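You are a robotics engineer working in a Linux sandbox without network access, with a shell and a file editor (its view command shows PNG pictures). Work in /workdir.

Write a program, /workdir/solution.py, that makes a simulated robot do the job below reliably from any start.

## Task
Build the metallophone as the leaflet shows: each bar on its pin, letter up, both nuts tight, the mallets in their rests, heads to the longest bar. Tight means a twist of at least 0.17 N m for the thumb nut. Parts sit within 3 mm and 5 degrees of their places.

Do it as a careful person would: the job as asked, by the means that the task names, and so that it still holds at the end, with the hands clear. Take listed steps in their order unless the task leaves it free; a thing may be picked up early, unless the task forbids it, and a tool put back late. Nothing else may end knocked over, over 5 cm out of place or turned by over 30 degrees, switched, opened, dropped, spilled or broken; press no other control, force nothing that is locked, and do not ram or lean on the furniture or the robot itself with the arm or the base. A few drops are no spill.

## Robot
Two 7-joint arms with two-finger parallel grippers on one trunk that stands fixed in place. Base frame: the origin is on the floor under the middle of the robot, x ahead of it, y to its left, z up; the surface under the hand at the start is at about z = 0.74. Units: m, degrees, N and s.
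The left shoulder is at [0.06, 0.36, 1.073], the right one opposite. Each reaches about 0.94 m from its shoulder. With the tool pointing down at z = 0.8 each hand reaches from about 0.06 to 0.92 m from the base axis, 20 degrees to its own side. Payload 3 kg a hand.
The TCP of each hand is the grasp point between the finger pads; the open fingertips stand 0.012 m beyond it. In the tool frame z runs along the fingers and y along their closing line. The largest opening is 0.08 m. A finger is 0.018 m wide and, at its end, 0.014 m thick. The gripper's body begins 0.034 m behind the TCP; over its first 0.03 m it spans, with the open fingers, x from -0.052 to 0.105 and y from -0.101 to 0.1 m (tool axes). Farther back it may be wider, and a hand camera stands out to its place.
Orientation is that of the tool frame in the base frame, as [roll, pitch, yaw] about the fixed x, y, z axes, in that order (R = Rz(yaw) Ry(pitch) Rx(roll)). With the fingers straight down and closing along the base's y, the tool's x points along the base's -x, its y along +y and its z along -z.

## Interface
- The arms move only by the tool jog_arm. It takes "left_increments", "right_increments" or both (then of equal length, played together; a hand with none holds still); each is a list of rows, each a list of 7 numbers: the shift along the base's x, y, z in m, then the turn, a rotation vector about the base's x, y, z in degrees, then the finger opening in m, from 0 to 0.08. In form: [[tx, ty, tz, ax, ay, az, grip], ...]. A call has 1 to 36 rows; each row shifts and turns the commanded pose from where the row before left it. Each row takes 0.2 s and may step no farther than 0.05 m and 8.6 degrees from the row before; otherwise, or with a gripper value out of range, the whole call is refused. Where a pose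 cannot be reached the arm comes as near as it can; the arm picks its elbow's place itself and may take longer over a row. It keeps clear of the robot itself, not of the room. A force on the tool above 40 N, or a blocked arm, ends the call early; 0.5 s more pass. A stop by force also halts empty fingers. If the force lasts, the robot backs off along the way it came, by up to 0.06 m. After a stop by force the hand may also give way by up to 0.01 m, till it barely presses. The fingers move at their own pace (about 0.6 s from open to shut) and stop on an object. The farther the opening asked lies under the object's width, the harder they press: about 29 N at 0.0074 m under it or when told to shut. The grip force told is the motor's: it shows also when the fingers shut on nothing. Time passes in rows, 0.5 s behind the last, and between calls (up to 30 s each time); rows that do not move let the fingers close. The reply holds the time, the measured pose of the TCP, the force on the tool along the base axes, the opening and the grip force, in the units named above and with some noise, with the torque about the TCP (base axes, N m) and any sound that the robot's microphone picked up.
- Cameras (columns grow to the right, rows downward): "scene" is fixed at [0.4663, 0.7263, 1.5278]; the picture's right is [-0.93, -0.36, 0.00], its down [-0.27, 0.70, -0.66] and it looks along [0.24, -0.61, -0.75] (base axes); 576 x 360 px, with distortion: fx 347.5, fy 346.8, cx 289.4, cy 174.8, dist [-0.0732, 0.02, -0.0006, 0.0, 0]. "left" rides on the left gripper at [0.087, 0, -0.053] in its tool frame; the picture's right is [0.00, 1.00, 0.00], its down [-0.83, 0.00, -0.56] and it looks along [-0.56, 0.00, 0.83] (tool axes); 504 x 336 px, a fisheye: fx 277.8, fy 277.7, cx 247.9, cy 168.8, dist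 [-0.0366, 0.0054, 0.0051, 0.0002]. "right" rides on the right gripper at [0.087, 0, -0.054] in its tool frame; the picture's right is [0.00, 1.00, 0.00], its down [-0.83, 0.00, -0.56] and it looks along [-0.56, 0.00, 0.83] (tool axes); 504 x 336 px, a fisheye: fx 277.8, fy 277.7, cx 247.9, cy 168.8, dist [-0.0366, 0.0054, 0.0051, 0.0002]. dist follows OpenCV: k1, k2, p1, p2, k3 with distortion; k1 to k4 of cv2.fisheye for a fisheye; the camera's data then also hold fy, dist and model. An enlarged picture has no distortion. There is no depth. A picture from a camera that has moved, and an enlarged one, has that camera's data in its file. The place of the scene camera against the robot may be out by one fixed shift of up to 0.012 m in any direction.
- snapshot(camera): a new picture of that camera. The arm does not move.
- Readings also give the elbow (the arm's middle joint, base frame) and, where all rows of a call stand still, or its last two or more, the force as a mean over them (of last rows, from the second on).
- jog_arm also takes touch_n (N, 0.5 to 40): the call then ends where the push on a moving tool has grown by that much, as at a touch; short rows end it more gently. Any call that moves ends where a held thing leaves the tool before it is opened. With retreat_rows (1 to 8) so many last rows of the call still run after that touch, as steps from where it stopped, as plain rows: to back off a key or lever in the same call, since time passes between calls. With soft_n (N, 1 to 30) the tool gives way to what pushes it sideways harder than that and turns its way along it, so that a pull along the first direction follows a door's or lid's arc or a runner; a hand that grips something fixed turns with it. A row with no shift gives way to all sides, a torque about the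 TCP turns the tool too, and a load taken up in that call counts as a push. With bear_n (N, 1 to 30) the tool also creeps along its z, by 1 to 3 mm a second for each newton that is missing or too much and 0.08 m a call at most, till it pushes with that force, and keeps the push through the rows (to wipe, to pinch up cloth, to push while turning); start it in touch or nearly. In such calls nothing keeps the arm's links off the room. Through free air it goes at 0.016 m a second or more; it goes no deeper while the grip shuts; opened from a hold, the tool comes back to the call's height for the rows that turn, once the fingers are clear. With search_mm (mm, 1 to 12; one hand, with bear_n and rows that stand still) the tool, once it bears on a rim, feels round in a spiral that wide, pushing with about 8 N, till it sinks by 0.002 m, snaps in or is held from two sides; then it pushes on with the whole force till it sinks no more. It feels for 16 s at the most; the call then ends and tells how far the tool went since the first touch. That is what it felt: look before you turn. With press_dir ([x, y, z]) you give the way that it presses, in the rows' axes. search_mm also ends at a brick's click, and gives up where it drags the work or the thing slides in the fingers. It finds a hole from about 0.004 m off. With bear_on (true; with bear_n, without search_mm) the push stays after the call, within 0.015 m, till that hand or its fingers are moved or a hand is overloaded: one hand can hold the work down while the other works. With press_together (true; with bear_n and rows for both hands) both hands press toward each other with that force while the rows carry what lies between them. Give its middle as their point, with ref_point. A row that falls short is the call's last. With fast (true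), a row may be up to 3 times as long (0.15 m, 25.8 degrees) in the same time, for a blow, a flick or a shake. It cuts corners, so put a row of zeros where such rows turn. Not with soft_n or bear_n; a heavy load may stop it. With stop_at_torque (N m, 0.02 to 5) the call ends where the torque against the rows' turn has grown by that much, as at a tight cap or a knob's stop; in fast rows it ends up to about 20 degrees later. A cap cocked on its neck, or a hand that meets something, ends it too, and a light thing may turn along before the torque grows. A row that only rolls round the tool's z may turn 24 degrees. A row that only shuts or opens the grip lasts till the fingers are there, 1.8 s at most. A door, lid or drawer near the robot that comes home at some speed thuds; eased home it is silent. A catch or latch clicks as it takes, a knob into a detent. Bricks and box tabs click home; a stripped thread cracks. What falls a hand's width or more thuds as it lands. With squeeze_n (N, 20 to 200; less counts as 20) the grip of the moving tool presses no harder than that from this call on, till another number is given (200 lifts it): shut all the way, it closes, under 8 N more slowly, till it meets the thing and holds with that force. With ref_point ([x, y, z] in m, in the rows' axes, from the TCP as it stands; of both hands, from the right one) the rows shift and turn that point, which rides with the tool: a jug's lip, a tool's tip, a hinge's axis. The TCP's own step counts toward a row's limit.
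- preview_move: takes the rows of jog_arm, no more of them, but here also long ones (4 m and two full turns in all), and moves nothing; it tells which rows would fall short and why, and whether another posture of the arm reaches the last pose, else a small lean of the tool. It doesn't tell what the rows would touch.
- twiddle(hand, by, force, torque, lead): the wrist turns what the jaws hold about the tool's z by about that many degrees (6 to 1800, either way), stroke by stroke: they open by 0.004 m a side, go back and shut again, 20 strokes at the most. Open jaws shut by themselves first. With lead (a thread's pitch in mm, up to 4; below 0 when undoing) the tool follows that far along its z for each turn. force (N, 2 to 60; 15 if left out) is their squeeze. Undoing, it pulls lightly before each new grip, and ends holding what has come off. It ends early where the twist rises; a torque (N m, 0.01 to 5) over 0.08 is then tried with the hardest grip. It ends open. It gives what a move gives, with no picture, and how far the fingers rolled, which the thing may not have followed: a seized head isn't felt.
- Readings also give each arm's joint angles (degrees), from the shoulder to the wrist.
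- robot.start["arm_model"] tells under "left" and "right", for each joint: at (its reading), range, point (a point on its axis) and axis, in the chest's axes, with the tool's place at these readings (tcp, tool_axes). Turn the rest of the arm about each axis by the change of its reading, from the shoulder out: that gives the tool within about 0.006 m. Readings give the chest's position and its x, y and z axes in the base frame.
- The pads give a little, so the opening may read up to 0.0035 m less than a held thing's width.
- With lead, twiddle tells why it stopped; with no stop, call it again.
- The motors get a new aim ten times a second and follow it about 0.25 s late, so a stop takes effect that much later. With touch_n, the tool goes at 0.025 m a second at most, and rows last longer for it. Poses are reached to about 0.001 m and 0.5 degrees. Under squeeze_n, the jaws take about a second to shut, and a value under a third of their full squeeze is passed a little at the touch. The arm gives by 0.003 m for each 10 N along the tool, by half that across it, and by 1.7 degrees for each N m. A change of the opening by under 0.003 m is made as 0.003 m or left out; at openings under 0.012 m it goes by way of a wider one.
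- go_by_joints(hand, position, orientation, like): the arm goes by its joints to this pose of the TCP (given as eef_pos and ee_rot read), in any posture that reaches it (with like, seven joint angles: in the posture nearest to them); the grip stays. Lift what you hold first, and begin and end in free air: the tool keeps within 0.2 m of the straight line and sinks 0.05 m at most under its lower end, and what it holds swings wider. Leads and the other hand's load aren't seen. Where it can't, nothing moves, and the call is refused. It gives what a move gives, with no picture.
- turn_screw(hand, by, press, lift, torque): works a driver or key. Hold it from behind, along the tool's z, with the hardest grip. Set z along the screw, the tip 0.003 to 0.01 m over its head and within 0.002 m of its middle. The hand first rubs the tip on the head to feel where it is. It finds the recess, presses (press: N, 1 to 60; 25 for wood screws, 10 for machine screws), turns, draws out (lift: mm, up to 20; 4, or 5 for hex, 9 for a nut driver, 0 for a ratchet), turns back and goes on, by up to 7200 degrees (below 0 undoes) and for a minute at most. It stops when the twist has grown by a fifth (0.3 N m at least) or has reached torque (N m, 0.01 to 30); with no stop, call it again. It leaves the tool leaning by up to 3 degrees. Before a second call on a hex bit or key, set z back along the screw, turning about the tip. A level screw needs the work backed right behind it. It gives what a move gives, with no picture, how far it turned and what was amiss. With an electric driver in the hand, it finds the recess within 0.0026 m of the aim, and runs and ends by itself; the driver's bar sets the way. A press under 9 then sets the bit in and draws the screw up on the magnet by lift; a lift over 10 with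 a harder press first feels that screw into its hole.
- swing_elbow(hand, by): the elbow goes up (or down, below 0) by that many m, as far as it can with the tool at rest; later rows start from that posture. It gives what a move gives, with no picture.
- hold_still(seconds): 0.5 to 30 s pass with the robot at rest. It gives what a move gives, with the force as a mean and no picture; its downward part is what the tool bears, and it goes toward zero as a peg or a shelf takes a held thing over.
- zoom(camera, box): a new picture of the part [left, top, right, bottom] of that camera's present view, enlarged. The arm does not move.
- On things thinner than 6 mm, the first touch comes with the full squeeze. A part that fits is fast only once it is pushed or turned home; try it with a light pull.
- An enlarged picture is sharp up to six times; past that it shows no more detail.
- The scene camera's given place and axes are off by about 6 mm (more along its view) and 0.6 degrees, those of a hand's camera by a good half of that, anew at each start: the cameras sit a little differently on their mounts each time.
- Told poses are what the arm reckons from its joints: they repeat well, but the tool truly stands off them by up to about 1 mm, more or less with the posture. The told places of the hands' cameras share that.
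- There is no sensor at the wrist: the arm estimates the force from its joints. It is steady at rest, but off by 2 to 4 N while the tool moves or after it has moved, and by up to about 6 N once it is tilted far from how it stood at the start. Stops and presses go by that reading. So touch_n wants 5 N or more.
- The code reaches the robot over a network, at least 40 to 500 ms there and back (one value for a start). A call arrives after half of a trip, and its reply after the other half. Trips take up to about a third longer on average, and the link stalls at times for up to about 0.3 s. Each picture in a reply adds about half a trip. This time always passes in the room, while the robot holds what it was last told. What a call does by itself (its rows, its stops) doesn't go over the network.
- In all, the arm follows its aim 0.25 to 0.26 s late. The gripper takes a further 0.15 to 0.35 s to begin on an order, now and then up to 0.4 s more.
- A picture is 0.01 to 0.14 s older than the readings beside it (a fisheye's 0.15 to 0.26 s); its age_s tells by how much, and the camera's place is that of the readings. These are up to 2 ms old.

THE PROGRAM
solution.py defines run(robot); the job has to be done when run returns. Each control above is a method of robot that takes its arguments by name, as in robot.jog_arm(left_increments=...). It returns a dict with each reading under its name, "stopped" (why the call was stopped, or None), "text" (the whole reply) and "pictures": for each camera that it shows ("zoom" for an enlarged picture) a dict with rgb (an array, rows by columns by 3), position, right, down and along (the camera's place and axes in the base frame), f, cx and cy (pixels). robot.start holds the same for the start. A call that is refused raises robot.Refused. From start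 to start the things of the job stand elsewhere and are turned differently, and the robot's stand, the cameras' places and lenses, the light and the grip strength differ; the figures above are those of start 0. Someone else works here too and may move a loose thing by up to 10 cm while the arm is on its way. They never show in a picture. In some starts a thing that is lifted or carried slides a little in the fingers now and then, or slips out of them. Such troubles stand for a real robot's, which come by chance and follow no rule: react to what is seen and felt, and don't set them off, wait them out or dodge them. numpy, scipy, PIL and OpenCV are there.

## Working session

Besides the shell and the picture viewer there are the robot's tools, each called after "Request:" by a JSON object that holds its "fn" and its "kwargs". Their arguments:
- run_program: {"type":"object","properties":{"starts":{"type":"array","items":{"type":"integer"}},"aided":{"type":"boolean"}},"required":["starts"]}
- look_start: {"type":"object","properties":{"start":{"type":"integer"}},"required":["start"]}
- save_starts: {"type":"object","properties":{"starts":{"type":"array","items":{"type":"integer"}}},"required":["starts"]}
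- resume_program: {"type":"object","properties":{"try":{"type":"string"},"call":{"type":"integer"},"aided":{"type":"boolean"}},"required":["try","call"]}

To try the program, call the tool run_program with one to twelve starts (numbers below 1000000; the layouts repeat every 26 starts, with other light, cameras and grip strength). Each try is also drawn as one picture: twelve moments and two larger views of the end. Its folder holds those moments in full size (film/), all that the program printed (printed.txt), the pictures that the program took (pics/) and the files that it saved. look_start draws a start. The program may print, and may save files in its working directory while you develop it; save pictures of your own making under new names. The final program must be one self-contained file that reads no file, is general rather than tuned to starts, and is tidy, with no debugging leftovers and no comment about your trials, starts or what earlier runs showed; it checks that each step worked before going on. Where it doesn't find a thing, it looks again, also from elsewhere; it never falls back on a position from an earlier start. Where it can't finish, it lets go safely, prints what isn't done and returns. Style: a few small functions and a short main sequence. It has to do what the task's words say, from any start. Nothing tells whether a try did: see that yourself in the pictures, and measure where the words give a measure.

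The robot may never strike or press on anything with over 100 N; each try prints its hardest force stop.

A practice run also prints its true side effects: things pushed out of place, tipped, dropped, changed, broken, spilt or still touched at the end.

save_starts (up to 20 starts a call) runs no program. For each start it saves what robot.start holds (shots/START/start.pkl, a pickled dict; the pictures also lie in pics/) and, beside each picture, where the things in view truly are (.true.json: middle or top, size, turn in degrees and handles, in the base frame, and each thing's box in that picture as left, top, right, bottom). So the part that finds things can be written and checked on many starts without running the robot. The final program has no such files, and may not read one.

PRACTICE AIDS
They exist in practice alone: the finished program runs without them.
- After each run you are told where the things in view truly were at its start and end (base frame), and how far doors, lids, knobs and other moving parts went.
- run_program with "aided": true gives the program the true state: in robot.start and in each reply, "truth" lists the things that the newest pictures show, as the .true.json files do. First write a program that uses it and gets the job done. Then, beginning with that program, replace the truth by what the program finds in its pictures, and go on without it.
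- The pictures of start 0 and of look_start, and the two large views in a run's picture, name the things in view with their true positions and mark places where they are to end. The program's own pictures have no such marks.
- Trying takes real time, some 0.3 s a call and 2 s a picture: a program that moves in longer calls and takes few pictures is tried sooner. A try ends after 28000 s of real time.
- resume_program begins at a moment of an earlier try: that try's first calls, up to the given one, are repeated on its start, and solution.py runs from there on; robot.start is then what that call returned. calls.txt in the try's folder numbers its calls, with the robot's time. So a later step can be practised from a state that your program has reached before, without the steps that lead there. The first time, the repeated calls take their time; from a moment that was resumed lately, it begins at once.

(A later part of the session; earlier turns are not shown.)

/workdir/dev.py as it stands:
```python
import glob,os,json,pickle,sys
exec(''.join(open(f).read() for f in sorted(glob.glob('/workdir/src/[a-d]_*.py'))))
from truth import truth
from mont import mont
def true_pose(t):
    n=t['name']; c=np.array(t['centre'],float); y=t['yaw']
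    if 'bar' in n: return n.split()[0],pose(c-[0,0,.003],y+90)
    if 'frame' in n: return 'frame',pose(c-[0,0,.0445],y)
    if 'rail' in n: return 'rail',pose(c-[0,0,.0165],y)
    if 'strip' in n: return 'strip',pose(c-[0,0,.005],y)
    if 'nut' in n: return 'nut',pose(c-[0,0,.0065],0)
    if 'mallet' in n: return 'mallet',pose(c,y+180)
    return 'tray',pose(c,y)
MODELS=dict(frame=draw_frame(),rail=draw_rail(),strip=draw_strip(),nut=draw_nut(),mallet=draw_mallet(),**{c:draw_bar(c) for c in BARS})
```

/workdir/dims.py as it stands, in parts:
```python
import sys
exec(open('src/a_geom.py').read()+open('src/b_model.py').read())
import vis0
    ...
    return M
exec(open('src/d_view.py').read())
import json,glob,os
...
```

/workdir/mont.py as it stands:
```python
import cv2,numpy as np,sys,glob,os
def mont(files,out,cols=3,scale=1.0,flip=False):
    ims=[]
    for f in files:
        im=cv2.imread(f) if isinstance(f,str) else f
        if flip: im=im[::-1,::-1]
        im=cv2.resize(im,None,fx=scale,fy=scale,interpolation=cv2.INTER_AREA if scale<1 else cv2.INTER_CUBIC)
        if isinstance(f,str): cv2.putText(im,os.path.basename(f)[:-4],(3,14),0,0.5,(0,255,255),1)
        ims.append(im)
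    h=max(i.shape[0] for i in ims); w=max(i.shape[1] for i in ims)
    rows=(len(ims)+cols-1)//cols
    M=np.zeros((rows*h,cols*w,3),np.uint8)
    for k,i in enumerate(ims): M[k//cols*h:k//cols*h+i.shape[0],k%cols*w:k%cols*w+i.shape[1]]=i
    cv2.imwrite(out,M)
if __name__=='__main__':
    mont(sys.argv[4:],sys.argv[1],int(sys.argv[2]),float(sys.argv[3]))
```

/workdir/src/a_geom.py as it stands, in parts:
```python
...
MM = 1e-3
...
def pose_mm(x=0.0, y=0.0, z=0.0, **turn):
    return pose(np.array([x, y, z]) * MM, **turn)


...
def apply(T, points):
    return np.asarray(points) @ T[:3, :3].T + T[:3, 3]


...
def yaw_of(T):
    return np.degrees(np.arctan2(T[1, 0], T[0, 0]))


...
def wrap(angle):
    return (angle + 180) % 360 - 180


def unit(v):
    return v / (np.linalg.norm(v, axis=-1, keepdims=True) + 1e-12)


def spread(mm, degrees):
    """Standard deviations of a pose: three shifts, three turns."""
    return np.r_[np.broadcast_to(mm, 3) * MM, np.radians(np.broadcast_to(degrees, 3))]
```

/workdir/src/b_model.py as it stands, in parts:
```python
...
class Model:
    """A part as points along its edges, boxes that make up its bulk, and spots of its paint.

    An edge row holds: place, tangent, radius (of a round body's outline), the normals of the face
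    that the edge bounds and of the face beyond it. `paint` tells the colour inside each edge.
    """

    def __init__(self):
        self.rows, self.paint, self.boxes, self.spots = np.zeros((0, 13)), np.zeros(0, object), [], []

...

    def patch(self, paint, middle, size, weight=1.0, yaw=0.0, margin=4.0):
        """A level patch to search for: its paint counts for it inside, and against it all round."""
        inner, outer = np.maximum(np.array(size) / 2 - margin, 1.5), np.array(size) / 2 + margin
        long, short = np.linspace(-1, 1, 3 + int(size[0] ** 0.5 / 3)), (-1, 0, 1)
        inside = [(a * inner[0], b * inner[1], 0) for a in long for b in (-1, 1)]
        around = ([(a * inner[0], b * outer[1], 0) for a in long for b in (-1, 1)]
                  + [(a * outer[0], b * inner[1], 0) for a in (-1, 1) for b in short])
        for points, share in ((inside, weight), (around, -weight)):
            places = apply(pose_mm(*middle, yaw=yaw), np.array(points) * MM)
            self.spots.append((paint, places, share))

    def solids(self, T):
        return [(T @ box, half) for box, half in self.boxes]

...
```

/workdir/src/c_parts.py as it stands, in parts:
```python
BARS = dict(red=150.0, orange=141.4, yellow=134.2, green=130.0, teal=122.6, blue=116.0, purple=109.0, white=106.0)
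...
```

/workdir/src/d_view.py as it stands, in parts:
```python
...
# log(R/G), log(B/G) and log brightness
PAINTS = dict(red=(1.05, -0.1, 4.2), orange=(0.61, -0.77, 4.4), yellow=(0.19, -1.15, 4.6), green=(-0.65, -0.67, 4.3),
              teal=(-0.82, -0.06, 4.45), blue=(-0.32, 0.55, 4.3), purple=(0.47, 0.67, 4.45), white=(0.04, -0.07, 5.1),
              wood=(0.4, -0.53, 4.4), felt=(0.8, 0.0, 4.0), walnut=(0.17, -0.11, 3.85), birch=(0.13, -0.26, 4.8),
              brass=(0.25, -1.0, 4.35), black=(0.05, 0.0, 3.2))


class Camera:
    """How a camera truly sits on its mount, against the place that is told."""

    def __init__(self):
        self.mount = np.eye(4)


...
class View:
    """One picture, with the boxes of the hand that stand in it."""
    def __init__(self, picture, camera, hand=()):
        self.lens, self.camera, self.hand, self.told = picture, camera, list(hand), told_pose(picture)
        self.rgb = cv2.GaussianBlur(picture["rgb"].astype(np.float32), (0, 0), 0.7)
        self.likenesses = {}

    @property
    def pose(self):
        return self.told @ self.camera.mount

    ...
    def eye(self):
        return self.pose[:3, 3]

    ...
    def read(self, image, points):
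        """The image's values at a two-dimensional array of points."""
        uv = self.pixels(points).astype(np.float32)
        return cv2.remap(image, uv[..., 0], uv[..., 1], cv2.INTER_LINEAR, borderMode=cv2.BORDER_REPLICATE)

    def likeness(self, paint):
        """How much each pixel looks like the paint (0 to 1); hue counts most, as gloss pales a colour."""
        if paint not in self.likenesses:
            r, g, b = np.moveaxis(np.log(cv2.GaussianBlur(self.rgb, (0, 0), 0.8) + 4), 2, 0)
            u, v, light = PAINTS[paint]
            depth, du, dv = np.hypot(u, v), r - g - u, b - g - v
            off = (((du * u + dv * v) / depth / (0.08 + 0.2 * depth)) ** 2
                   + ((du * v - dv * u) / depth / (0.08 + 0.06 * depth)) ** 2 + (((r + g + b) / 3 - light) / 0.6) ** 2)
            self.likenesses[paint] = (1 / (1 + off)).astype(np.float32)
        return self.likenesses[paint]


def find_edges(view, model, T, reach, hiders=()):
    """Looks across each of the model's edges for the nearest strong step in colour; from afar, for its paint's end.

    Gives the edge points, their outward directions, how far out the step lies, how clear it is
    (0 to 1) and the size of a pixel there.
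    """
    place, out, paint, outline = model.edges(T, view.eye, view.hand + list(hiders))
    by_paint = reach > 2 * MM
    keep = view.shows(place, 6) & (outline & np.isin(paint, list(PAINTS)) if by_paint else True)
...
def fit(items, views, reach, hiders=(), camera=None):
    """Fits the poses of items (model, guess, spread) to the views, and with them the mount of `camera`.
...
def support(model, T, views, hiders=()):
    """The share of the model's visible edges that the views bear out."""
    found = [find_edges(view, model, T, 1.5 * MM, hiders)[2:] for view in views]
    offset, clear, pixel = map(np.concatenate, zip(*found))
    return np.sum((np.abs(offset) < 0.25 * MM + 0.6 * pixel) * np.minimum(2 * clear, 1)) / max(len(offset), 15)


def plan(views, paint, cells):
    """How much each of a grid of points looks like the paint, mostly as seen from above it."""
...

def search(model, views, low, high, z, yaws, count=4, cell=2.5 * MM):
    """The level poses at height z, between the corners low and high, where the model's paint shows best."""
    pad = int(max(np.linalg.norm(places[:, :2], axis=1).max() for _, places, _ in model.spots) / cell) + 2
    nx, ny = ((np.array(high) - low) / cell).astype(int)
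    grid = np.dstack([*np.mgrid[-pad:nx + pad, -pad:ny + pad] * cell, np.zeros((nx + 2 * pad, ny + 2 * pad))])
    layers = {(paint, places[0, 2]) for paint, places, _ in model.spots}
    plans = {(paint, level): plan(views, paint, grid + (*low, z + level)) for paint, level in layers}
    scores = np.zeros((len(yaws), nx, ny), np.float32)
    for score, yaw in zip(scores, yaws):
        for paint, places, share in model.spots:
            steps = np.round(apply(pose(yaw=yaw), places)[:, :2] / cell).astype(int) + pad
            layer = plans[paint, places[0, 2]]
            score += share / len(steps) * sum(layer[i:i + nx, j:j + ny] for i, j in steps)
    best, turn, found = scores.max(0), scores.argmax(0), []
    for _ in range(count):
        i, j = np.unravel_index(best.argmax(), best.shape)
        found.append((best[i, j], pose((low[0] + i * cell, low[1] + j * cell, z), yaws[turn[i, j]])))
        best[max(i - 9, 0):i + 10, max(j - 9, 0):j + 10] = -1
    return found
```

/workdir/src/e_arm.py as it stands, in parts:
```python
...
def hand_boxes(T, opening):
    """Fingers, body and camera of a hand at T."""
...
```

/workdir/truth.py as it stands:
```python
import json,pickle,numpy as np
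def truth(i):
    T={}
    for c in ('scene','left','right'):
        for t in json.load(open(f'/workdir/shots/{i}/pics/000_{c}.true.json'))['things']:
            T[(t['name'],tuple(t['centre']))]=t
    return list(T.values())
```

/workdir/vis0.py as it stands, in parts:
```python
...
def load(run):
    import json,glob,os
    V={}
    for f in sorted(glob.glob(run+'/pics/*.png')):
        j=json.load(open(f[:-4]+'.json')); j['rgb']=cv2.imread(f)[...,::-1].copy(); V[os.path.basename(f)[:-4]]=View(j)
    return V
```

Request:
{"fn": "run_program", "kwargs": {"starts": [0,5,16,17,23]}}

```text
start 0: the program ran to its end; ended at 34 s after 14 calls; force stops 0; side effects: none; picture: runs/012_start0/film.png
truly, at the start (base frame, m): metallophone frame middle [0.755, 0.057, 0.784], turned 177.0 degrees; pin rail middle [0.765, 0.438, 0.77], turned 0.0 degrees; keeper strip middle [0.748, -0.272, 0.759], turned 1.0 degrees; red tone bar middle [0.838, -0.159, 0.757], turned -89.0 degrees; orange tone bar middle [0.673, 0.385, 0.757], turned -90.0 degrees; yellow tone bar middle [0.858, 0.327, 0.757], turned -90.0 degrees; green tone bar middle [0.654, -0.222, 0.757], turned -89.0 degrees; teal tone bar middle [0.858, 0.385, 0.757], turned -90.0 degrees; blue tone bar middle [0.653, -0.164, 0.757], turned -89.0 degrees; purple tone bar middle [0.673, 0.327, 0.757], turned -90.0 degrees; white tone bar middle [0.839, -0.217, 0.757], turned -89.0 degrees; mallet middle [0.765, 0.483, 0.758], turned 180.0 degrees; mallet middle [0.749, -0.318, 0.758], turned -179.0 degrees; thumb nut middle [0.608, 0.481, 0.751], turned 180.0 degrees; thumb nut middle [0.755, -0.22, 0.751], turned -146.0 degrees; keeper tray middle [0.747, -0.237, 0.749], turned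 -89.0 degrees
truly, at the end (base frame, m): metallophone frame middle [0.755, 0.057, 0.784], turned 177.0 degrees; pin rail middle [0.765, 0.438, 0.77], turned 0.0 degrees; keeper strip middle [0.748, -0.272, 0.759], turned 1.0 degrees; red tone bar middle [0.838, -0.159, 0.757], turned -89.0 degrees; orange tone bar middle [0.673, 0.385, 0.757], turned -90.0 degrees; yellow tone bar middle [0.858, 0.327, 0.757], turned -90.0 degrees; green tone bar middle [0.654, -0.222, 0.757], turned -89.0 degrees; teal tone bar middle [0.858, 0.385, 0.757], turned -90.0 degrees; blue tone bar middle [0.653, -0.164, 0.757], turned -89.0 degrees; purple tone bar middle [0.673, 0.327, 0.757], turned -90.0 degrees; white tone bar middle [0.839, -0.217, 0.757], turned -89.0 degrees; mallet middle [0.765, 0.483, 0.758], turned 180.0 degrees; mallet middle [0.749, -0.318, 0.758], turned -179.0 degrees; thumb nut middle [0.608, 0.481, 0.751], turned 180.0 degrees; thumb nut middle [0.755, -0.22, 0.751], turned -146.0 degrees; pin rail tray middle [0.765, 0.403, 0.749], turned -90.0 degrees

start 5: the program ran to its end; ended at 27 s after 14 calls; force stops 0; side effects: none; picture: runs/012_start5/film.png
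truly, at the start (base frame, m): metallophone frame middle [0.807, 0.088, 0.784], turned -88.0 degrees; pin rail middle [0.765, 0.438, 0.77], turned 0.0 degrees; keeper strip middle [0.765, -0.278, 0.759], turned 0.0 degrees; red tone bar middle [0.858, -0.167, 0.757], turned -90.0 degrees; orange tone bar middle [0.673, 0.385, 0.757], turned -90.0 degrees; yellow tone bar middle [0.857, 0.327, 0.757], turned -90.0 degrees; green tone bar middle [0.672, -0.225, 0.757], turned -90.0 degrees; teal tone bar middle [0.858, 0.385, 0.757], turned -90.0 degrees; blue tone bar middle [0.672, -0.167, 0.757], turned -90.0 degrees; purple tone bar middle [0.673, 0.327, 0.757], turned -90.0 degrees; white tone bar middle [0.858, -0.225, 0.757], turned -90.0 degrees; mallet middle [0.765, 0.484, 0.758], turned -180.0 degrees; mallet middle [0.765, -0.324, 0.758], turned 180.0 degrees; thumb nut middle [0.595, 0.499, 0.752], turned -57.0 degrees; thumb nut middle [0.562, -0.33, 0.749], turned 12.0 degrees; keeper tray middle [0.765, -0.243, 0.749], turned -90.0 degrees
truly, at the end (base frame, m): metallophone frame middle [0.807, 0.088, 0.784], turned -88.0 degrees; pin rail middle [0.765, 0.438, 0.77], turned 0.0 degrees; keeper strip middle [0.765, -0.278, 0.759], turned 0.0 degrees; red tone bar middle [0.858, -0.167, 0.757], turned -90.0 degrees; orange tone bar middle [0.673, 0.385, 0.757], turned -90.0 degrees; yellow tone bar middle [0.857, 0.327, 0.757], turned -90.0 degrees; green tone bar middle [0.672, -0.225, 0.757], turned -90.0 degrees; teal tone bar middle [0.858, 0.385, 0.757], turned -90.0 degrees; blue tone bar middle [0.672, -0.167, 0.757], turned -90.0 degrees; purple tone bar middle [0.673, 0.327, 0.757], turned -90.0 degrees; white tone bar middle [0.858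, -0.225, 0.757], turned -90.0 degrees; mallet middle [0.765, 0.484, 0.758], turned -180.0 degrees; mallet middle [0.765, -0.324, 0.758], turned 180.0 degrees; thumb nut middle [0.595, 0.499, 0.752], turned -57.0 degrees; thumb nut middle [0.562, -0.33, 0.749], turned 12.0 degrees; pin rail tray middle [0.765, 0.403, 0.749], turned -90.0 degrees

start 16: the program ran to its end; ended at 29 s after 14 calls; force stops 0; side effects: none; picture: runs/012_start16/film.png
truly, at the start (base frame, m): metallophone frame middle [0.743, 0.086, 0.784], turned 180.0 degrees; pin rail middle [0.765, 0.488, 0.77], turned 0.0 degrees; keeper strip middle [0.764, -0.22, 0.759], turned 1.0 degrees; red tone bar middle [0.854, -0.108, 0.757], turned -89.0 degrees; orange tone bar middle [0.673, 0.435, 0.757], turned -90.0 degrees; yellow tone bar middle [0.858, 0.377, 0.757], turned -90.0 degrees; green tone bar middle [0.67, -0.169, 0.757], turned -89.0 degrees; teal tone bar middle [0.858, 0.435, 0.757], turned -90.0 degrees; blue tone bar middle [0.669, -0.111, 0.757], turned -89.0 degrees; purple tone bar middle [0.673, 0.377, 0.757], turned -90.0 degrees; white tone bar middle [0.855, -0.166, 0.757], turned -89.0 degrees; mallet middle [0.765, 0.533, 0.758], turned 180.0 degrees; mallet middle [0.765, -0.266, 0.758], turned -179.0 degrees; thumb nut middle [0.574, 0.528, 0.753], turned 180.0 degrees; thumb nut middle [0.583, -0.118, 0.752], turned 52.0 degrees; keeper tray middle [0.763, -0.185, 0.749], turned -89.0 degrees
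truly, at the end (base frame, m): metallophone frame middle [0.743, 0.086, 0.784], turned 180.0 degrees; pin rail middle [0.765, 0.488, 0.77], turned 0.0 degrees; keeper strip middle [0.764, -0.22, 0.759], turned 1.0 degrees; red tone bar middle [0.854, -0.108, 0.757], turned -89.0 degrees; orange tone bar middle [0.673, 0.435, 0.757], turned -90.0 degrees; yellow tone bar middle [0.858, 0.377, 0.757], turned -90.0 degrees; green tone bar middle [0.67, -0.169, 0.757], turned -89.0 degrees; teal tone bar middle [0.858, 0.435, 0.757], turned -90.0 degrees; blue tone bar middle [0.669, -0.111, 0.757], turned -89.0 degrees; purple tone bar middle [0.673, 0.377, 0.757], turned -90.0 degrees; white tone bar middle [0.855, -0.166, 0.757], turned -89.0 degrees; mallet middle [0.765, 0.533, 0.758], turned 180.0 degrees; mallet middle [0.765, -0.266, 0.758], turned -179.0 degrees; thumb nut middle [0.574, 0.528, 0.753], turned 180.0 degrees; thumb nut middle [0.583, -0.118, 0.752], turned 52.0 degrees; pin rail tray middle [0.765, 0.453, 0.749], turned -90.0 degrees

start 17: the program ran to its end; ended at 32 s after 14 calls; force stops 0; side effects: none; picture: runs/012_start17/film.png
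truly, at the start (base frame, m): metallophone frame middle [0.771, 0.22, 0.784], turned 3.0 degrees; pin rail middle [0.765, 0.538, 0.77], turned 0.0 degrees; keeper strip middle [0.773, -0.178, 0.759], turned 0.0 degrees; red tone bar middle [0.867, -0.067, 0.757], turned -90.0 degrees; orange tone bar middle [0.672, 0.485, 0.757], turned -90.0 degrees; yellow tone bar middle [0.857, 0.427, 0.757], turned -90.0 degrees; green tone bar middle [0.681, -0.124, 0.757], turned -90.0 degrees; teal tone bar middle [0.857, 0.485, 0.757], turned -90.0 degrees; blue tone bar middle [0.681, -0.066, 0.757], turned -90.0 degrees; purple tone bar middle [0.672, 0.427, 0.757], turned -90.0 degrees; white tone bar middle [0.866, -0.125, 0.757], turned -90.0 degrees; mallet middle [0.765, 0.584, 0.758], turned 180.0 degrees; mallet middle [0.773, -0.223, 0.758], turned 180.0 degrees; thumb nut middle [0.608, 0.581, 0.751], turned -180.0 degrees; thumb nut middle [0.616, -0.22, 0.751], turned 180.0 degrees; keeper tray middle [0.774, -0.143, 0.749], turned -90.0 degrees
truly, at the end (base frame, m): metallophone frame middle [0.771, 0.22, 0.784], turned 3.0 degrees; pin rail middle [0.765, 0.538, 0.77], turned 0.0 degrees; keeper strip middle [0.773, -0.178, 0.759], turned 0.0 degrees; red tone bar middle [0.867, -0.067, 0.757], turned -90.0 degrees; orange tone bar middle [0.672, 0.485, 0.757], turned -90.0 degrees; yellow tone bar middle [0.857, 0.427, 0.757], turned -90.0 degrees; green tone bar middle [0.681, -0.124, 0.757], turned -90.0 degrees; teal tone bar middle [0.857, 0.485, 0.757], turned -90.0 degrees; blue tone bar middle [0.681, -0.066, 0.757], turned -90.0 degrees; purple tone bar middle [0.672, 0.427, 0.757], turned -90.0 degrees; white tone bar middle [0.866, -0.125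, 0.757], turned -90.0 degrees; mallet middle [0.765, 0.584, 0.758], turned 180.0 degrees; mallet middle [0.773, -0.223, 0.758], turned 180.0 degrees; thumb nut middle [0.608, 0.581, 0.751], turned -180.0 degrees; thumb nut middle [0.616, -0.22, 0.751], turned 180.0 degrees; pin rail tray middle [0.765, 0.503, 0.749], turned -90.0 degrees

start 23: the program ran to its end; ended at 30 s after 14 calls; force stops 0; side effects: none; picture: runs/012_start23/film.png
truly, at the start (base frame, m): metallophone frame middle [0.766, 0.012, 0.784], turned -8.0 degrees; pin rail middle [0.765, 0.388, 0.77], turned 0.0 degrees; keeper strip middle [0.753, -0.329, 0.759], turned -6.0 degrees; red tone bar middle [0.856, -0.228, 0.757], turned -96.0 degrees; orange tone bar middle [0.673, 0.335, 0.757], turned -90.0 degrees; yellow tone bar middle [0.858, 0.277, 0.757], turned -90.0 degrees; green tone bar middle [0.666, -0.268, 0.757], turned -96.0 degrees; teal tone bar middle [0.858, 0.335, 0.757], turned -90.0 degrees; blue tone bar middle [0.672, -0.21, 0.757], turned -96.0 degrees; purple tone bar middle [0.673, 0.277, 0.757], turned -90.0 degrees; white tone bar middle [0.85, -0.286, 0.757], turned -96.0 degrees; mallet middle [0.765, 0.433, 0.758], turned 180.0 degrees; mallet middle [0.748, -0.375, 0.758], turned 174.0 degrees; thumb nut middle [0.608, 0.431, 0.751], turned 180.0 degrees; thumb nut middle [0.592, -0.357, 0.751], turned 174.0 degrees; keeper tray middle [0.756, -0.295, 0.749], turned -96.0 degrees
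truly, at the end (base frame, m): metallophone frame middle [0.766, 0.012, 0.784], turned -8.0 degrees; pin rail middle [0.765, 0.388, 0.77], turned 0.0 degrees; keeper strip middle [0.753, -0.329, 0.759], turned -6.0 degrees; red tone bar middle [0.856, -0.228, 0.757], turned -96.0 degrees; orange tone bar middle [0.673, 0.335, 0.757], turned -90.0 degrees; yellow tone bar middle [0.858, 0.277, 0.757], turned -90.0 degrees; green tone bar middle [0.666, -0.268, 0.757], turned -96.0 degrees; teal tone bar middle [0.858, 0.335, 0.757], turned -90.0 degrees; blue tone bar middle [0.672, -0.21, 0.757], turned -96.0 degrees; purple tone bar middle [0.673, 0.277, 0.757], turned -90.0 degrees; white tone bar middle [0.85, -0.286, 0.757], turned -96.0 degrees; mallet middle [0.765, 0.433, 0.758], turned 180.0 degrees; mallet middle [0.748, -0.375, 0.758], turned 174.0 degrees; thumb nut middle [0.608, 0.431, 0.751], turned 180.0 degrees; thumb nut middle [0.592, -0.357, 0.751], turned 174.0 degrees; pin rail tray middle [0.765, 0.353, 0.749], turned -90.0 degrees
```

```bash
cd /workdir && sed -i 's#\[a-d\]_#[a-e]_#' dev.py && cat > t_search.py <<'E'
from dev import *
import time
def views_of(run):
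    cams={'left':Camera(),'right':Camera()}
    return [View(p,cams[s],hand_boxes(at,w)[:5]) for s,p,at,w in pickle.load(open(run+'/views.pkl','rb'))]
if __name__=='__main__':
  for run in sorted(glob.glob('runs/01[12]_start*')):
    i=int(run.split('start')[1]); V=views_of(run); T=[true_pose(t) for t in truth(i)]; print(run)
    for n,m in MODELS.items():
        t0=time.time()
        yaws={'nut':[0],'mallet':np.arange(0,360,2.),'frame':np.arange(0,180,1.5),'rail':np.arange(0,180,1.5),'strip':np.arange(0,180,1.5)}.get(n,np.arange(0,180,4.))
        z={'frame':.74,'mallet':.757,'nut':.745}.get(n,.752)
        F=search(m,V,(0.52,-0.62),(0.98,0.75),z,yaws)
        s=''
        for sc,P in F:
            d=min(np.linalg.norm((P-Q)[:2,3]) for k,Q in T if k==n)
            s+=f' | {sc:.2f} d={d*1000:4.0f}'
        print(f'  {n:7s}{s}  {time.time()-t0:.1f}s')
E
python3 t_search.py; python3 mont.py tmp/a.png 3 1 runs/011_start13/pics/0[01][1-9]_*.png runs/011_start13/pics/010*.png
```

```text
runs/011_start13
  frame   | 0.37 d=  10 | 0.32 d=  16 | 0.31 d=  35 | 0.28 d=  41  3.9s
  rail    | 0.25 d=   4 | 0.19 d= 355 | 0.16 d=  56 | 0.15 d=  22  3.4s
  strip   | 0.21 d=  10 | 0.21 d= 726 | 0.20 d=  27 | 0.20 d= 725  1.7s
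  nut     | 0.56 d=   5 | 0.42 d=   8 | 0.26 d= 227 | 0.19 d= 294  0.6s
  mallet  | 0.53 d=   5 | 0.51 d=   4 | 0.45 d= 212 | 0.43 d= 212  2.8s
  red     | 0.33 d=   1 | 0.27 d=  25 | 0.25 d=  25 | 0.20 d=  50  1.0s
  orange  | 0.44 d=   2 | 0.36 d=  27 | 0.28 d=  23 | 0.25 d=  55  0.9s
  yellow  | 0.42 d=   2 | 0.31 d=  26 | 0.25 d=  25 | 0.25 d=  51  0.7s
  green   | 0.38 d=   5 | 0.28 d=  31 | 0.25 d=  22 | 0.19 d=  47  0.7s
  teal    | 0.41 d=   3 | 0.33 d=  29 | 0.26 d=  40 | 0.17 d=  55  0.7s
  blue    | 0.33 d=   3 | 0.22 d=  28 | 0.18 d=  23 | 0.13 d=  56  0.6s
  purple  | 0.39 d=   3 | 0.31 d=  27 | 0.21 d=  36 | 0.16 d=  62  0.6s
  white   | 0.24 d=   2 | 0.23 d= 764 | 0.22 d= 740 | 0.21 d= 762  0.6s
runs/012_start0
  frame   | 0.41 d=  20 | 0.38 d=  13 | 0.32 d=  45 | 0.31 d=  38  3.2s
  rail    | 0.37 d=   4 | 0.17 d=  35 | 0.16 d=  60 | 0.15 d=  22  2.4s
  strip   | 0.35 d=   6 | 0.30 d=  46 | 0.29 d=  91 | 0.26 d= 141  1.2s
  nut     | 0.57 d=   4 | 0.35 d=   4 | 0.26 d= 242 | 0.26 d= 349  0.5s
  mallet  | 0.49 d=   3 | 0.45 d=   4 | 0.39 d= 210 | 0.38 d= 208  2.0s
  red     | 0.48 d=   6 | 0.41 d=  20 | 0.36 d=  31 | 0.30 d=  56  0.7s
  orange  | 0.46 d=   3 | 0.40 d=  25 | 0.34 d=  26 | 0.25 d=  50  0.7s
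  yellow  | 0.38 d=   6 | 0.27 d=  20 | 0.27 d=  31 | 0.21 d=  56  0.7s
  green   | 0.52 d=   4 | 0.46 d=  21 | 0.38 d=  29 | 0.29 d=  46  0.6s
  teal    | 0.33 d=   4 | 0.30 d=  22 | 0.22 d=  43 | 0.16 d=  47  0.6s
  blue    | 0.55 d=   3 | 0.41 d=  22 | 0.35 d=  28 | 0.25 d=  47  0.6s
  purple  | 0.39 d=   5 | 0.30 d=  25 | 0.19 d=  36 | 0.15 d=  50  0.6s
  white   | 0.42 d=   2 | 0.32 d=  27 | 0.28 d=  24 | 0.19 d=  49  0.6s
runs/012_start16
  frame   | 0.43 d=   4 | 0.38 d=  31 | 0.34 d=  76 | 0.34 d=  52  2.6s
  rail    | 0.36 d=   8 | 0.21 d=  18 | 0.19 d=  38 | 0.18 d=  65  2.8s
  strip   | 0.31 d= 728 | 0.30 d= 728 | 0.28 d= 734 | 0.27 d= 730  1.4s
  nut     | 0.71 d=   3 | 0.53 d=   4 | 0.34 d= 286 | 0.22 d= 388  0.5s
  mallet  | 0.50 d=  15 | 0.48 d=   1 | 0.39 d= 183 | 0.39 d= 167  2.2s
  red     | 0.33 d=  11 | 0.30 d=  14 | 0.30 d=  36 | 0.24 d=  44  0.8s
  orange  | 0.51 d=   2 | 0.39 d=  27 | 0.34 d=  23 | 0.29 d=  57  0.9s
  yellow  | 0.35 d=   7 | 0.27 d=  32 | 0.27 d=  21 | 0.21 d=  46  0.9s
  green   | 0.43 d=   3 | 0.34 d=  28 | 0.31 d=  23 | 0.24 d=  48  0.8s
  teal    | 0.39 d=   7 | 0.37 d=  35 | 0.28 d=  18 | 0.21 d=  60  0.8s
  blue    | 0.45 d=   2 | 0.33 d=  26 | 0.29 d=  24 | 0.19 d=  51  0.8s
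  purple  | 0.42 d=   5 | 0.38 d=  30 | 0.29 d=  21 | 0.17 d=  55  0.8s
  white   | 0.35 d=   3 | 0.25 d=  28 | 0.22 d=  23 | 0.20 d= 382  0.8s
runs/012_start17
  frame   | 0.59 d=   4 | 0.49 d=  24 | 0.46 d=  50 | 0.44 d=  49  3.1s
  rail    | 0.49 d=   3 | 0.32 d=  25 | 0.28 d=  25 | 0.27 d=  63  3.6s
  strip   | 0.28 d= 731 | 0.27 d=   2 | 0.26 d= 731 | 0.25 d= 740  1.8s
  nut     | 0.66 d=   4 | 0.63 d=   5 | 0.35 d= 245 | 0.27 d= 347  0.7s
  mallet  | 0.62 d=   4 | 0.46 d=   7 | 0.45 d= 206 | 0.43 d= 208  2.4s
  red     | 0.39 d=  21 | 0.35 d=   5 | 0.28 d=  46 | 0.27 d=  45  0.7s
  orange  | 0.59 d=   3 | 0.50 d=  23 | 0.43 d=  30 | 0.36 d=  55  0.7s
  yellow  | 0.51 d=   5 | 0.40 d=  30 | 0.38 d=  23 | 0.30 d=  55  0.7s
  green   | 0.39 d=   4 | 0.32 d=  32 | 0.25 d=  21 | 0.20 d=  46  0.6s
  teal    | 0.52 d=   5 | 0.42 d=  21 | 0.34 d=  30 | 0.26 d=  46  0.6s
  blue    | 0.37 d=   2 | 0.30 d=  27 | 0.23 d=  26 | 0.18 d=  52  0.6s
  purple  | 0.72 d=   5 | 0.47 d=  23 | 0.45 d=  27 | 0.26 d=  56  0.6s
  white   | 0.41 d=   3 | 0.28 d=  27 | 0.27 d=  24 | 0.19 d=  51  0.6s
runs/012_start23
  frame   | 0.32 d=   1 | 0.27 d=  46 | 0.26 d=  39 | 0.25 d=  86  3.5s
  rail    | 0.29 d=   5 | 0.24 d=  20 | 0.17 d=  80 | 0.17 d=  53  3.1s
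  strip   | 0.28 d=   5 | 0.27 d=  40 | 0.24 d=  81 | 0.23 d=  41  1.6s
  nut     | 0.79 d=   2 | 0.48 d=   3 | 0.20 d= 246 | 0.15 d= 340  0.6s
  mallet  | 0.52 d=   5 | 0.40 d= 203 | 0.38 d=   7 | 0.38 d= 199  2.7s
  red     | 0.25 d=   5 | 0.22 d=  27 | 0.22 d=  24 | 0.15 d=  49  0.9s
  orange  | 0.25 d=   4 | 0.21 d=  23 | 0.17 d=  28 | 0.14 d=  48  1.0s
  yellow  | 0.26 d=   9 | 0.19 d=  33 | 0.17 d=  17 | 0.13 d=  58  1.0s
  green   | 0.25 d=   5 | 0.21 d=  27 | 0.19 d=  24 | 0.14 d=  49  1.0s
  teal    | 0.20 d=   8 | 0.16 d=  17 | 0.12 d=  50 | 0.09 d=  42  0.8s
  blue    | 0.30 d=   5 | 0.24 d=  27 | 0.21 d=  25 | 0.13 d=  64  0.8s
  purple  | 0.25 d=   3 | 0.18 d=  22 | 0.12 d=  28 | 0.09 d=  57  0.7s
  white   | 0.34 d= 332 | 0.34 d= 929 | 0.31 d= 335 | 0.31 d= 352  0.7s
runs/012_start5
  frame   | 0.41 d=   6 | 0.37 d=  20 | 0.35 d=  47 | 0.33 d=  31  3.6s
  rail    | 0.34 d=   6 | 0.18 d=  60 | 0.17 d=  23 | 0.16 d= 103  3.2s
  strip   | 0.18 d=  38 | 0.18 d=  85 | 0.18 d=   5 | 0.17 d= 733  1.6s
  nut     | 0.39 d=   6 | 0.27 d= 371 | 0.26 d=   3 | 0.21 d= 272  0.6s
  mallet  | 0.40 d=   8 | 0.36 d=   1 | 0.34 d= 213 | 0.32 d=  93  2.7s
  red     | 0.23 d=   6 | 0.21 d=  20 | 0.17 d=  31 | 0.15 d=  56  0.9s
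  orange  | 0.67 d=   6 | 0.53 d=  23 | 0.45 d=  28 | 0.35 d=  50  0.8s
  yellow  | 0.39 d=   5 | 0.29 d=  27 | 0.28 d=  23 | 0.24 d=  52  0.9s
  green   | 0.36 d=   2 | 0.28 d=  25 | 0.24 d=  27 | 0.19 d=  52  0.9s
  teal    | 0.44 d=   5 | 0.38 d=  25 | 0.28 d=  26 | 0.24 d=  50  0.9s
  blue    | 0.35 d=   2 | 0.28 d=  23 | 0.20 d=  42 | 0.14 d=  48  0.9s
  purple  | 0.53 d=   5 | 0.45 d=  23 | 0.32 d=  28 | 0.24 d=  48  0.7s
  white   | 0.18 d=   5 | 0.14 d=  30 | 0.14 d=  19 | 0.13 d= 259  0.9s
```

View /workdir/tmp/a.png

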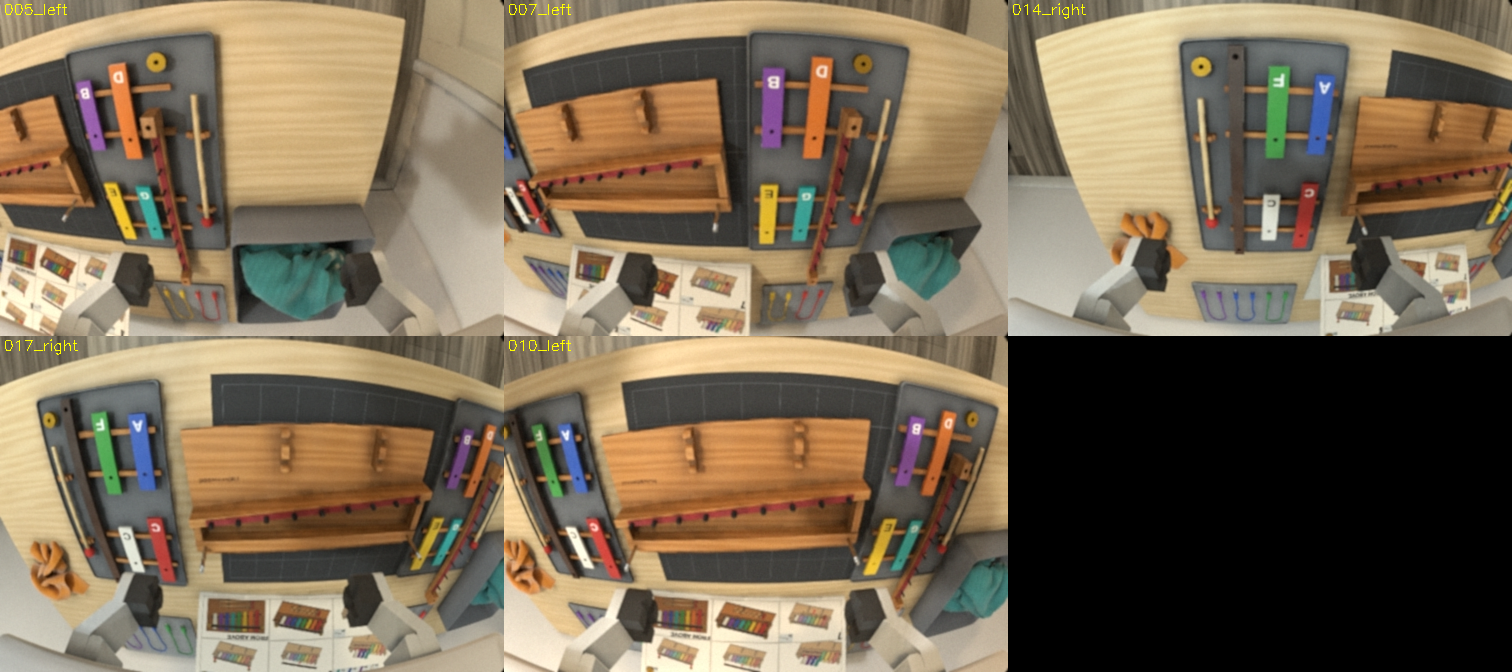

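```bash
cd /workdir && python3 - <<'E'
s=open('src/b_model.py').read()
a=s.index('    def patch('); b=s.index('    def solids(')
s=s[:a]+'''    def patch(self, paint, middle, size, weight=1.0, yaw=0.0, margin=4.0):
        """A level patch to search for: for each of its four sides, spots just inside and just outside."""
        inner, outer = np.maximum(np.array(size) / 2 - margin, 1.5), np.array(size) / 2 + margin
        long, short = np.linspace(-1, 1, 3 + int(size[0] ** 0.5 / 2)) * inner[0], np.array([-1, 0, 1]) * inner[1]
        sides = ([[[(x, s * edge[1], 0) for x in long] for edge in (inner, outer)] for s in (-1, 1)]
                 + [[[(s * edge[0], y, 0) for y in short] for edge in (inner, outer)] for s in (-1, 1)])
        T = pose_mm(*middle, yaw=yaw)
        self.patches.append((paint, T[2, 3], weight, [apply(T, np.array(side) * MM) for side in sides]))

'''+s[b:]
s=s.replace('self.boxes, self.spots =','self.boxes, self.patches =').replace('and spots of its paint','and patches of its paint')
open('src/b_model.py','w').write(s)
s=open('src/d_view.py').read()
a=s.index('def search(')
s=s[:a]+'''def search(model, views, low, high, z, yaws, count, cell=2.5 * MM):
    """The level poses at height z, between the corners low and high, where the model's paint shows best."""
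    pad = int(np.linalg.norm(model.rows[:, :2], axis=1).max() / cell) + 12
    nx, ny = ((np.array(high) - low) / cell).astype(int)
    grid = np.dstack([*np.mgrid[-pad:nx + pad, -pad:ny + pad] * cell, np.zeros((nx + 2 * pad, ny + 2 * pad))])
    scores = np.zeros((len(yaws), nx, ny), np.float32)
    for paint, level, weight, sides in model.patches:
        layer = plan(views, paint, grid + (*low, z + level))
        for score, yaw in zip(scores, yaws):
            contrast = []
            for side in sides:
                steps = np.round(apply(pose(yaw=yaw), side)[..., :2] / cell).astype(int) + pad
                inside, outside = (sum(layer[i:i + nx, j:j + ny] for i, j in spots) / len(spots) for spots in steps)
                contrast.append(inside - outside)
            score += weight * (0.6 * np.minimum(*contrast[:2]) + 0.25 * np.minimum(*contrast[2:]) + 0.15 * sum(contrast) / 4)
    best, turn, found = scores.max(0), scores.argmax(0), []
    for _ in range(count):
        i, j = np.unravel_index(best.argmax(), best.shape)
        found.append((best[i, j], pose((low[0] + i * cell, low[1] + j * cell, z), yaws[turn[i, j]])))
        best[max(i - 12, 0):i + 13, max(j - 12, 0):j + 13] = -1
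    return found
'''
s=s.replace('''    """How a camera truly sits on its mount, against the place that is told."""

    def __init__(self):
        self.mount = np.eye(4)
''','''    """What is learnt about a camera: how it sits on its mount against the place that is told, and its colour cast."""

    def __init__(self):
        self.mount, self.cast = np.eye(4), np.zeros(3)

    def balance(self, views):
        """Shifts the cast till the table, the frame and the trays in the views have their known colours."""
        tints = np.vstack([view.tints[:220:4, 100:400:4].reshape(-1, 3) for view in views])
        for _ in range(12):
            weights = {paint: likeness(tints - self.cast, paint) ** 3 for paint in ("birch", "wood", "grey")}
            self.cast = np.mean([w @ (tints - PAINTS[paint]) / w.sum() for paint, w in weights.items()], 0)


def likeness(tints, paint):
    """How much each tint looks like the paint (0 to 1); hue counts most, as gloss pales a colour."""
    u, v, _ = PAINTS[paint]
    du, dv, light = np.moveaxis(tints - PAINTS[paint], -1, 0)
    depth = np.hypot(u, v)
    paler, hue = (du * u + dv * v) / depth / (0.08 + 0.25 * depth), (du * v - dv * u) / depth / (0.08 + 0.08 * depth)
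    return (1 / (1 + paler ** 2 + hue ** 2 + (light / 0.6) ** 2)).astype(np.float32)
''')
a=s.index('    def likeness(self'); b=s.index('def find_edges')
s=s[:a]+'''    def likeness(self, paint):
        if paint not in self.likenesses:
            self.likenesses[paint] = likeness(self.tints - self.camera.cast, paint)
        return self.likenesses[paint]


'''+s[b:]
s=s.replace('''        self.likenesses = {}
''','''        r, g, b = np.moveaxis(np.log(cv2.GaussianBlur(self.rgb, (0, 0), 0.8) + 4), 2, 0)
        self.tints, self.likenesses = np.dstack([r - g, b - g, (r + g + b) / 3]), {}
''').replace('black=(0.05, 0.0, 3.2))','black=(0.05, 0.0, 3.2), grey=(0.0, 0.01, 4.1))')
open('src/d_view.py','w').write(s)
E
cat > t_search.py <<'E'
from dev import *
import time
def views_of(run):
    cams={'left':Camera(),'right':Camera()}
    V=[View(p,cams[s],hand_boxes(at,w)[:5]) for s,p,at,w in pickle.load(open(run+'/views.pkl','rb'))]
    for c in cams.values(): c.balance([v for v in V if v.camera is c])
    print(run,[c.cast.round(2) for c in cams.values()])
    return V
if __name__=='__main__':
  res={}; feats={}
  for run in sorted(glob.glob('runs/01[12]_start*')):
    i=int(run.split('start')[1]); V=views_of(run); T=[true_pose(t) for t in truth(i)]
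    for n,m in MODELS.items():
        yaws={'nut':[0],'mallet':np.arange(0,360,2.),'frame':np.arange(0,180,1.5),'rail':np.arange(0,180,1.5),'strip':np.arange(0,180,1.5)}.get(n,np.arange(0,180,4.))
        z={'frame':.74,'mallet':.757,'nut':.745}.get(n,.752)
        F=search(m,V,(0.52,-0.62),(0.98,0.75),z,yaws,5)
        D=[min(np.linalg.norm((P-Q)[:2,3]) for k,Q in T if k==n) for sc,P in F]
        k=2 if n in('nut','mallet') else 1
        s=' '.join(f'{sc:.2f}/{d*1000:.0f}' for (sc,P),d in list(zip(F,D))[:k]); far=[sc for (sc,P),d in zip(F,D) if d>.15]
        res.setdefault(n,[]).append(s+(f' ({max(far):.2f})' if far else ''))
        for sc,P in F[:k]:
            v=max(V,key=lambda v:unit(v.eye-P[:3,3])[2])
            for paint,_,_,sides in m.patches:
                pts=apply(P,np.vstack([sides[0][0],sides[1][0]])); feats.setdefault(paint if n!='mallet' else 'm'+paint,[]).append(np.median(v.read(v.tints,pts[None])[0],0)-v.camera.cast)
  for n in res: print(f'{n:7s}',' | '.join(res[n]))
  for p,a in feats.items(): print(p,np.median(a,0).round(2),np.std(a,0).round(2))
E
python3 t_search.py
```

```text
runs/011_start13 [array([ 0.01, -0.04,  0.33]), array([-0.05,  0.  ,  0.38])]
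runs/012_start0 [array([ 0.01, -0.05, -0.07]), array([-0.01, -0.01,  0.12])]
runs/012_start16 [array([ 0.03, -0.01,  0.13]), array([-0.03,  0.05,  0.16])]
runs/012_start17 [array([-0.02,  0.04, -0.01]), array([-0.06,  0.12,  0.19])]
runs/012_start23 [array([-0.06,  0.09,  0.33]), array([-0.08,  0.11,  0.39])]
runs/012_start5 [array([-0.01, -0.06, -0.14]), array([-0.03, -0.03,  0.12])]
frame   0.44/5 | 0.32/8 | 0.37/4 | 0.46/4 | 0.36/9 | 0.39/3
rail    0.23/4 (0.17) | 0.34/4 | 0.34/8 | 0.34/3 (0.15) | 0.29/2 | 0.37/6 (0.14)
strip   0.24/3 | 0.29/8 | 0.23/626 (0.23) | 0.20/60 (0.18) | 0.28/6 | 0.19/5 (0.18)
nut     0.74/6 0.65/5 (0.25) | 0.46/2 0.41/4 (0.20) | 0.54/4 0.53/3 (0.32) | 0.57/5 0.49/7 (0.22) | 0.76/6 0.70/2 (0.24) | 0.54/5 0.23/5 (0.18)
mallet  0.57/4 0.49/6 (0.42) | 0.56/3 0.41/158 (0.41) | 0.48/15 0.37/163 (0.37) | 0.58/4 0.41/210 (0.41) | 0.52/3 0.50/10 (0.41) | 0.47/6 0.37/210 (0.37)
red     0.30/3 | 0.44/6 | 0.26/7 | 0.28/4 | 0.32/5 | 0.25/8
orange  0.44/2 | 0.37/3 | 0.56/4 | 0.55/3 | 0.33/4 | 0.58/6
yellow  0.47/2 | 0.37/6 | 0.35/7 | 0.51/5 | 0.37/8 | 0.42/5
green   0.47/5 | 0.52/4 | 0.38/1 | 0.30/4 | 0.55/5 | 0.35/2
teal    0.51/3 | 0.35/6 | 0.37/7 | 0.55/5 | 0.40/8 | 0.48/5
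blue    0.48/3 | 0.56/3 | 0.46/2 | 0.36/2 | 0.46/5 | 0.38/2
purple  0.61/3 | 0.45/5 | 0.49/5 | 0.69/5 | 0.46/3 | 0.57/5
white   0.45/2 | 0.44/2 | 0.22/3 (0.10) | 0.22/5 | 0.30/7 | 0.26/5 (0.10)
wood [ 0.38 -0.48  4.42] [0.02 0.03 0.13]
felt [ 0.8  -0.1   3.96] [0.08 0.07 0.08]
walnut [ 0.21 -0.15  3.83] [0.06 0.05 0.2 ]
brass [ 0.29 -1.12  4.15] [0.04 0.09 0.15]
mred [ 1.08 -0.11  4.11] [0.04 0.01 0.07]
mbirch [ 0.14 -0.29  4.72] [0.03 0.09 0.19]
red [ 0.98 -0.13  4.14] [0.05 0.03 0.1 ]
orange [ 0.58 -0.71  4.48] [0.02 0.06 0.05]
yellow [ 0.18 -1.09  4.57] [0.   0.03 0.06]
green [-0.54 -0.62  4.28] [0.04 0.03 0.07]
teal [-0.83 -0.05  4.44] [0.07 0.   0.05]
blue [-0.28  0.5   4.32] [0.02 0.03 0.07]
purple [0.47 0.64 4.52] [0.01 0.02 0.04]
white [ 0.06 -0.11  4.95] [0.02 0.03 0.09]
```

```bash
cd /workdir && python3 - <<'E'
s=open('src/d_view.py').read()
a=s.index('PAINTS = '); b=s.index('class Camera')
s=s[:a]+'''PAINTS = dict(red=(1.02, -0.12, 4.15), orange=(0.6, -0.74, 4.45), yellow=(0.19, -1.12, 4.55), green=(-0.59, -0.65, 4.3),
              teal=(-0.83, -0.05, 4.45), blue=(-0.3, 0.52, 4.3), purple=(0.47, 0.65, 4.5), white=(0.05, -0.08, 5.0),
              wood=(0.4, -0.53, 4.4), felt=(0.82, -0.04, 4.0), walnut=(0.19, -0.12, 3.8), birch=(0.13, -0.26, 4.8),
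              brass=(0.27, -1.08, 4.25), black=(0.05, 0.0, 3.2), grey=(0.0, 0.01, 4.1))


'''+s[b:]
open('src/d_view.py','w').write(s)
E
cat > t_find.py <<'E'
from t_search import *
res={}
for run in sorted(glob.glob('runs/01[12]_start*')):
    i=int(run.split('start')[1]); V=views_of(run); T=[true_pose(t) for t in truth(i)]
    for n,m in MODELS.items():
        yaws={'nut':[0],'mallet':np.arange(0,360,2.),'frame':np.arange(0,180,1.5),'rail':np.arange(0,180,1.5),'strip':np.arange(0,180,1.5)}.get(n,np.arange(0,180,4.))
        z={'frame':.74,'mallet':.757,'nut':.745}.get(n,.752)
        F=search(m,V,(0.52,-0.62),(0.98,0.75),z,yaws,8 if n in('strip','mallet') else 3); good=[];bad=[];flip=[]
        for sc,P in F:
            v=max(V,key=lambda v:unit(v.eye-P[:3,3])[2])
            for f in (0,180) if n in BARS or n=='frame' else (0,):
                Q=fit([(m,P@pose(yaw=f),spread((10,10,5),(1,1,5)))],[v],9)[0]; su=support(m,Q,[v])
                G=min((Q0 for k,Q0 in T if k==n),key=lambda Q0:np.linalg.norm((Q-Q0)[:2,3])); d=np.linalg.norm((Q-G)[:2,3]); dy=abs(wrap(yaw_of(Q)-yaw_of(G)))
                if n in('nut',): dy=0
                if n in('rail','strip'): dy=min(dy,180-dy)
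                (good if d<.012 and dy<5 else flip if d<.012 else bad).append((round(su,2),round(float(sc),2)))
        g=lambda L:'%.2f/%.2f'%max(L) if L else '-'
        res.setdefault(n,[]).append(f'{g(good)} b{g(bad)}'+(f' f{max(flip)[0]:.2f}' if flip else ''))
for n in res: print(f'{n:7s}',' | '.join(res[n]))
E
time python3 t_find.py | tail -13
```

```text
frame   0.70/0.47 b0.44/0.37 f0.49 | 0.74/0.33 b0.52/0.28 f0.53 | 0.81/0.39 b0.52/0.26 f0.56 | 0.78/0.48 b0.51/0.32 f0.58 | 0.70/0.37 b0.50/0.25 f0.48 | 0.73/0.42 b0.42/0.35 f0.45
rail    0.62/0.26 b0.51/0.21 | 0.75/0.37 b0.66/0.18 | 0.77/0.34 b0.71/0.14 | 0.68/0.38 b0.43/0.18 | 0.69/0.31 b0.59/0.16 | 0.76/0.40 b0.44/0.17
strip   0.76/0.25 b0.70/0.23 | 0.71/0.32 b0.67/0.23 | 0.70/0.16 b0.42/0.15 | - b0.49/0.16 | 0.73/0.32 b0.71/0.22 | 0.59/0.23 b0.66/0.17
nut     0.85/0.70 b0.30/0.26 | 0.80/0.58 b0.33/0.23 | 0.88/0.62 b0.41/0.27 | 0.77/0.73 b0.35/0.24 | 0.90/0.71 b0.36/0.19 | 0.85/0.73 b0.35/0.24
mallet  0.95/0.59 b0.37/0.41 | 0.95/0.41 b0.31/0.39 | - b0.97/0.48 | 0.93/0.57 b0.34/0.39 | 0.95/0.50 b0.43/0.39 | 0.91/0.34 b0.38/0.37
red     0.92/0.32 b0.77/0.23 f0.87 | 0.95/0.44 b0.75/0.30 f0.89 | 0.97/0.27 b0.68/0.20 f0.86 | 0.98/0.29 b0.77/0.20 f0.92 | 0.86/0.34 b0.62/0.20 f0.81 | 1.00/0.28 b0.73/0.19 f0.94
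orange  0.87/0.47 b0.73/0.28 f0.79 | 0.90/0.39 b0.74/0.20 f0.85 | 1.00/0.57 b0.72/0.26 f0.94 | 0.98/0.58 b0.80/0.34 f0.91 | 0.71/0.36 b0.57/0.24 f0.65 | 0.92/0.61 b0.77/0.32 f0.85
yellow  0.96/0.48 b0.80/0.27 f0.91 | 0.72/0.37 b0.64/0.21 f0.68 | 0.93/0.33 b0.82/0.19 f0.88 | 0.96/0.50 b0.80/0.30 f0.92 | 0.84/0.37 b0.82/0.21 f0.82 | 0.76/0.41 b0.63/0.26 f0.71
green   0.92/0.50 b0.74/0.32 f0.90 | 0.79/0.57 b0.64/0.36 f0.75 | 0.93/0.43 b0.74/0.26 f0.89 | 0.95/0.33 b0.72/0.20 f0.89 | 0.78/0.54 b0.63/0.27 f0.75 | 0.74/0.39 b0.56/0.25 f0.71
teal    0.93/0.51 b0.80/0.33 f0.87 | 0.91/0.36 b0.77/0.24 f0.87 | 0.97/0.39 b0.74/0.26 f0.91 | 0.96/0.55 b0.80/0.33 f0.90 | 0.75/0.40 b0.64/0.25 f0.67 | 0.95/0.49 b0.70/0.29 f0.88
blue    0.78/0.48 b0.62/0.22 f0.72 | 0.93/0.56 b0.64/0.33 f0.88 | 0.94/0.48 b0.62/0.26 f0.84 | 0.88/0.36 b0.74/0.18 f0.83 | 0.84/0.48 b0.60/0.24 f0.77 | 0.91/0.39 b0.67/0.21 f0.85
purple  0.93/0.64 b0.70/0.30 f0.90 | 0.71/0.46 b0.54/0.22 f0.67 | 0.84/0.52 b0.70/0.27 f0.79 | 0.97/0.71 b0.70/0.32 f0.92 | 0.85/0.49 b0.65/0.24 f0.80 | 0.74/0.57 b0.52/0.32 f0.68
white   0.81/0.44 b0.66/0.23 f0.83 | 0.75/0.43 b0.57/0.25 f0.72 | 0.96/0.26 b0.68/0.15 f0.91 | 0.70/0.20 b0.81/0.14 f0.76 | 0.90/0.32 b0.67/0.21 f0.88 | 0.75/0.29 b0.55/0.15 f0.73
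real	2m24.268s
user	3m54.937s
sys	0m3.970s
```

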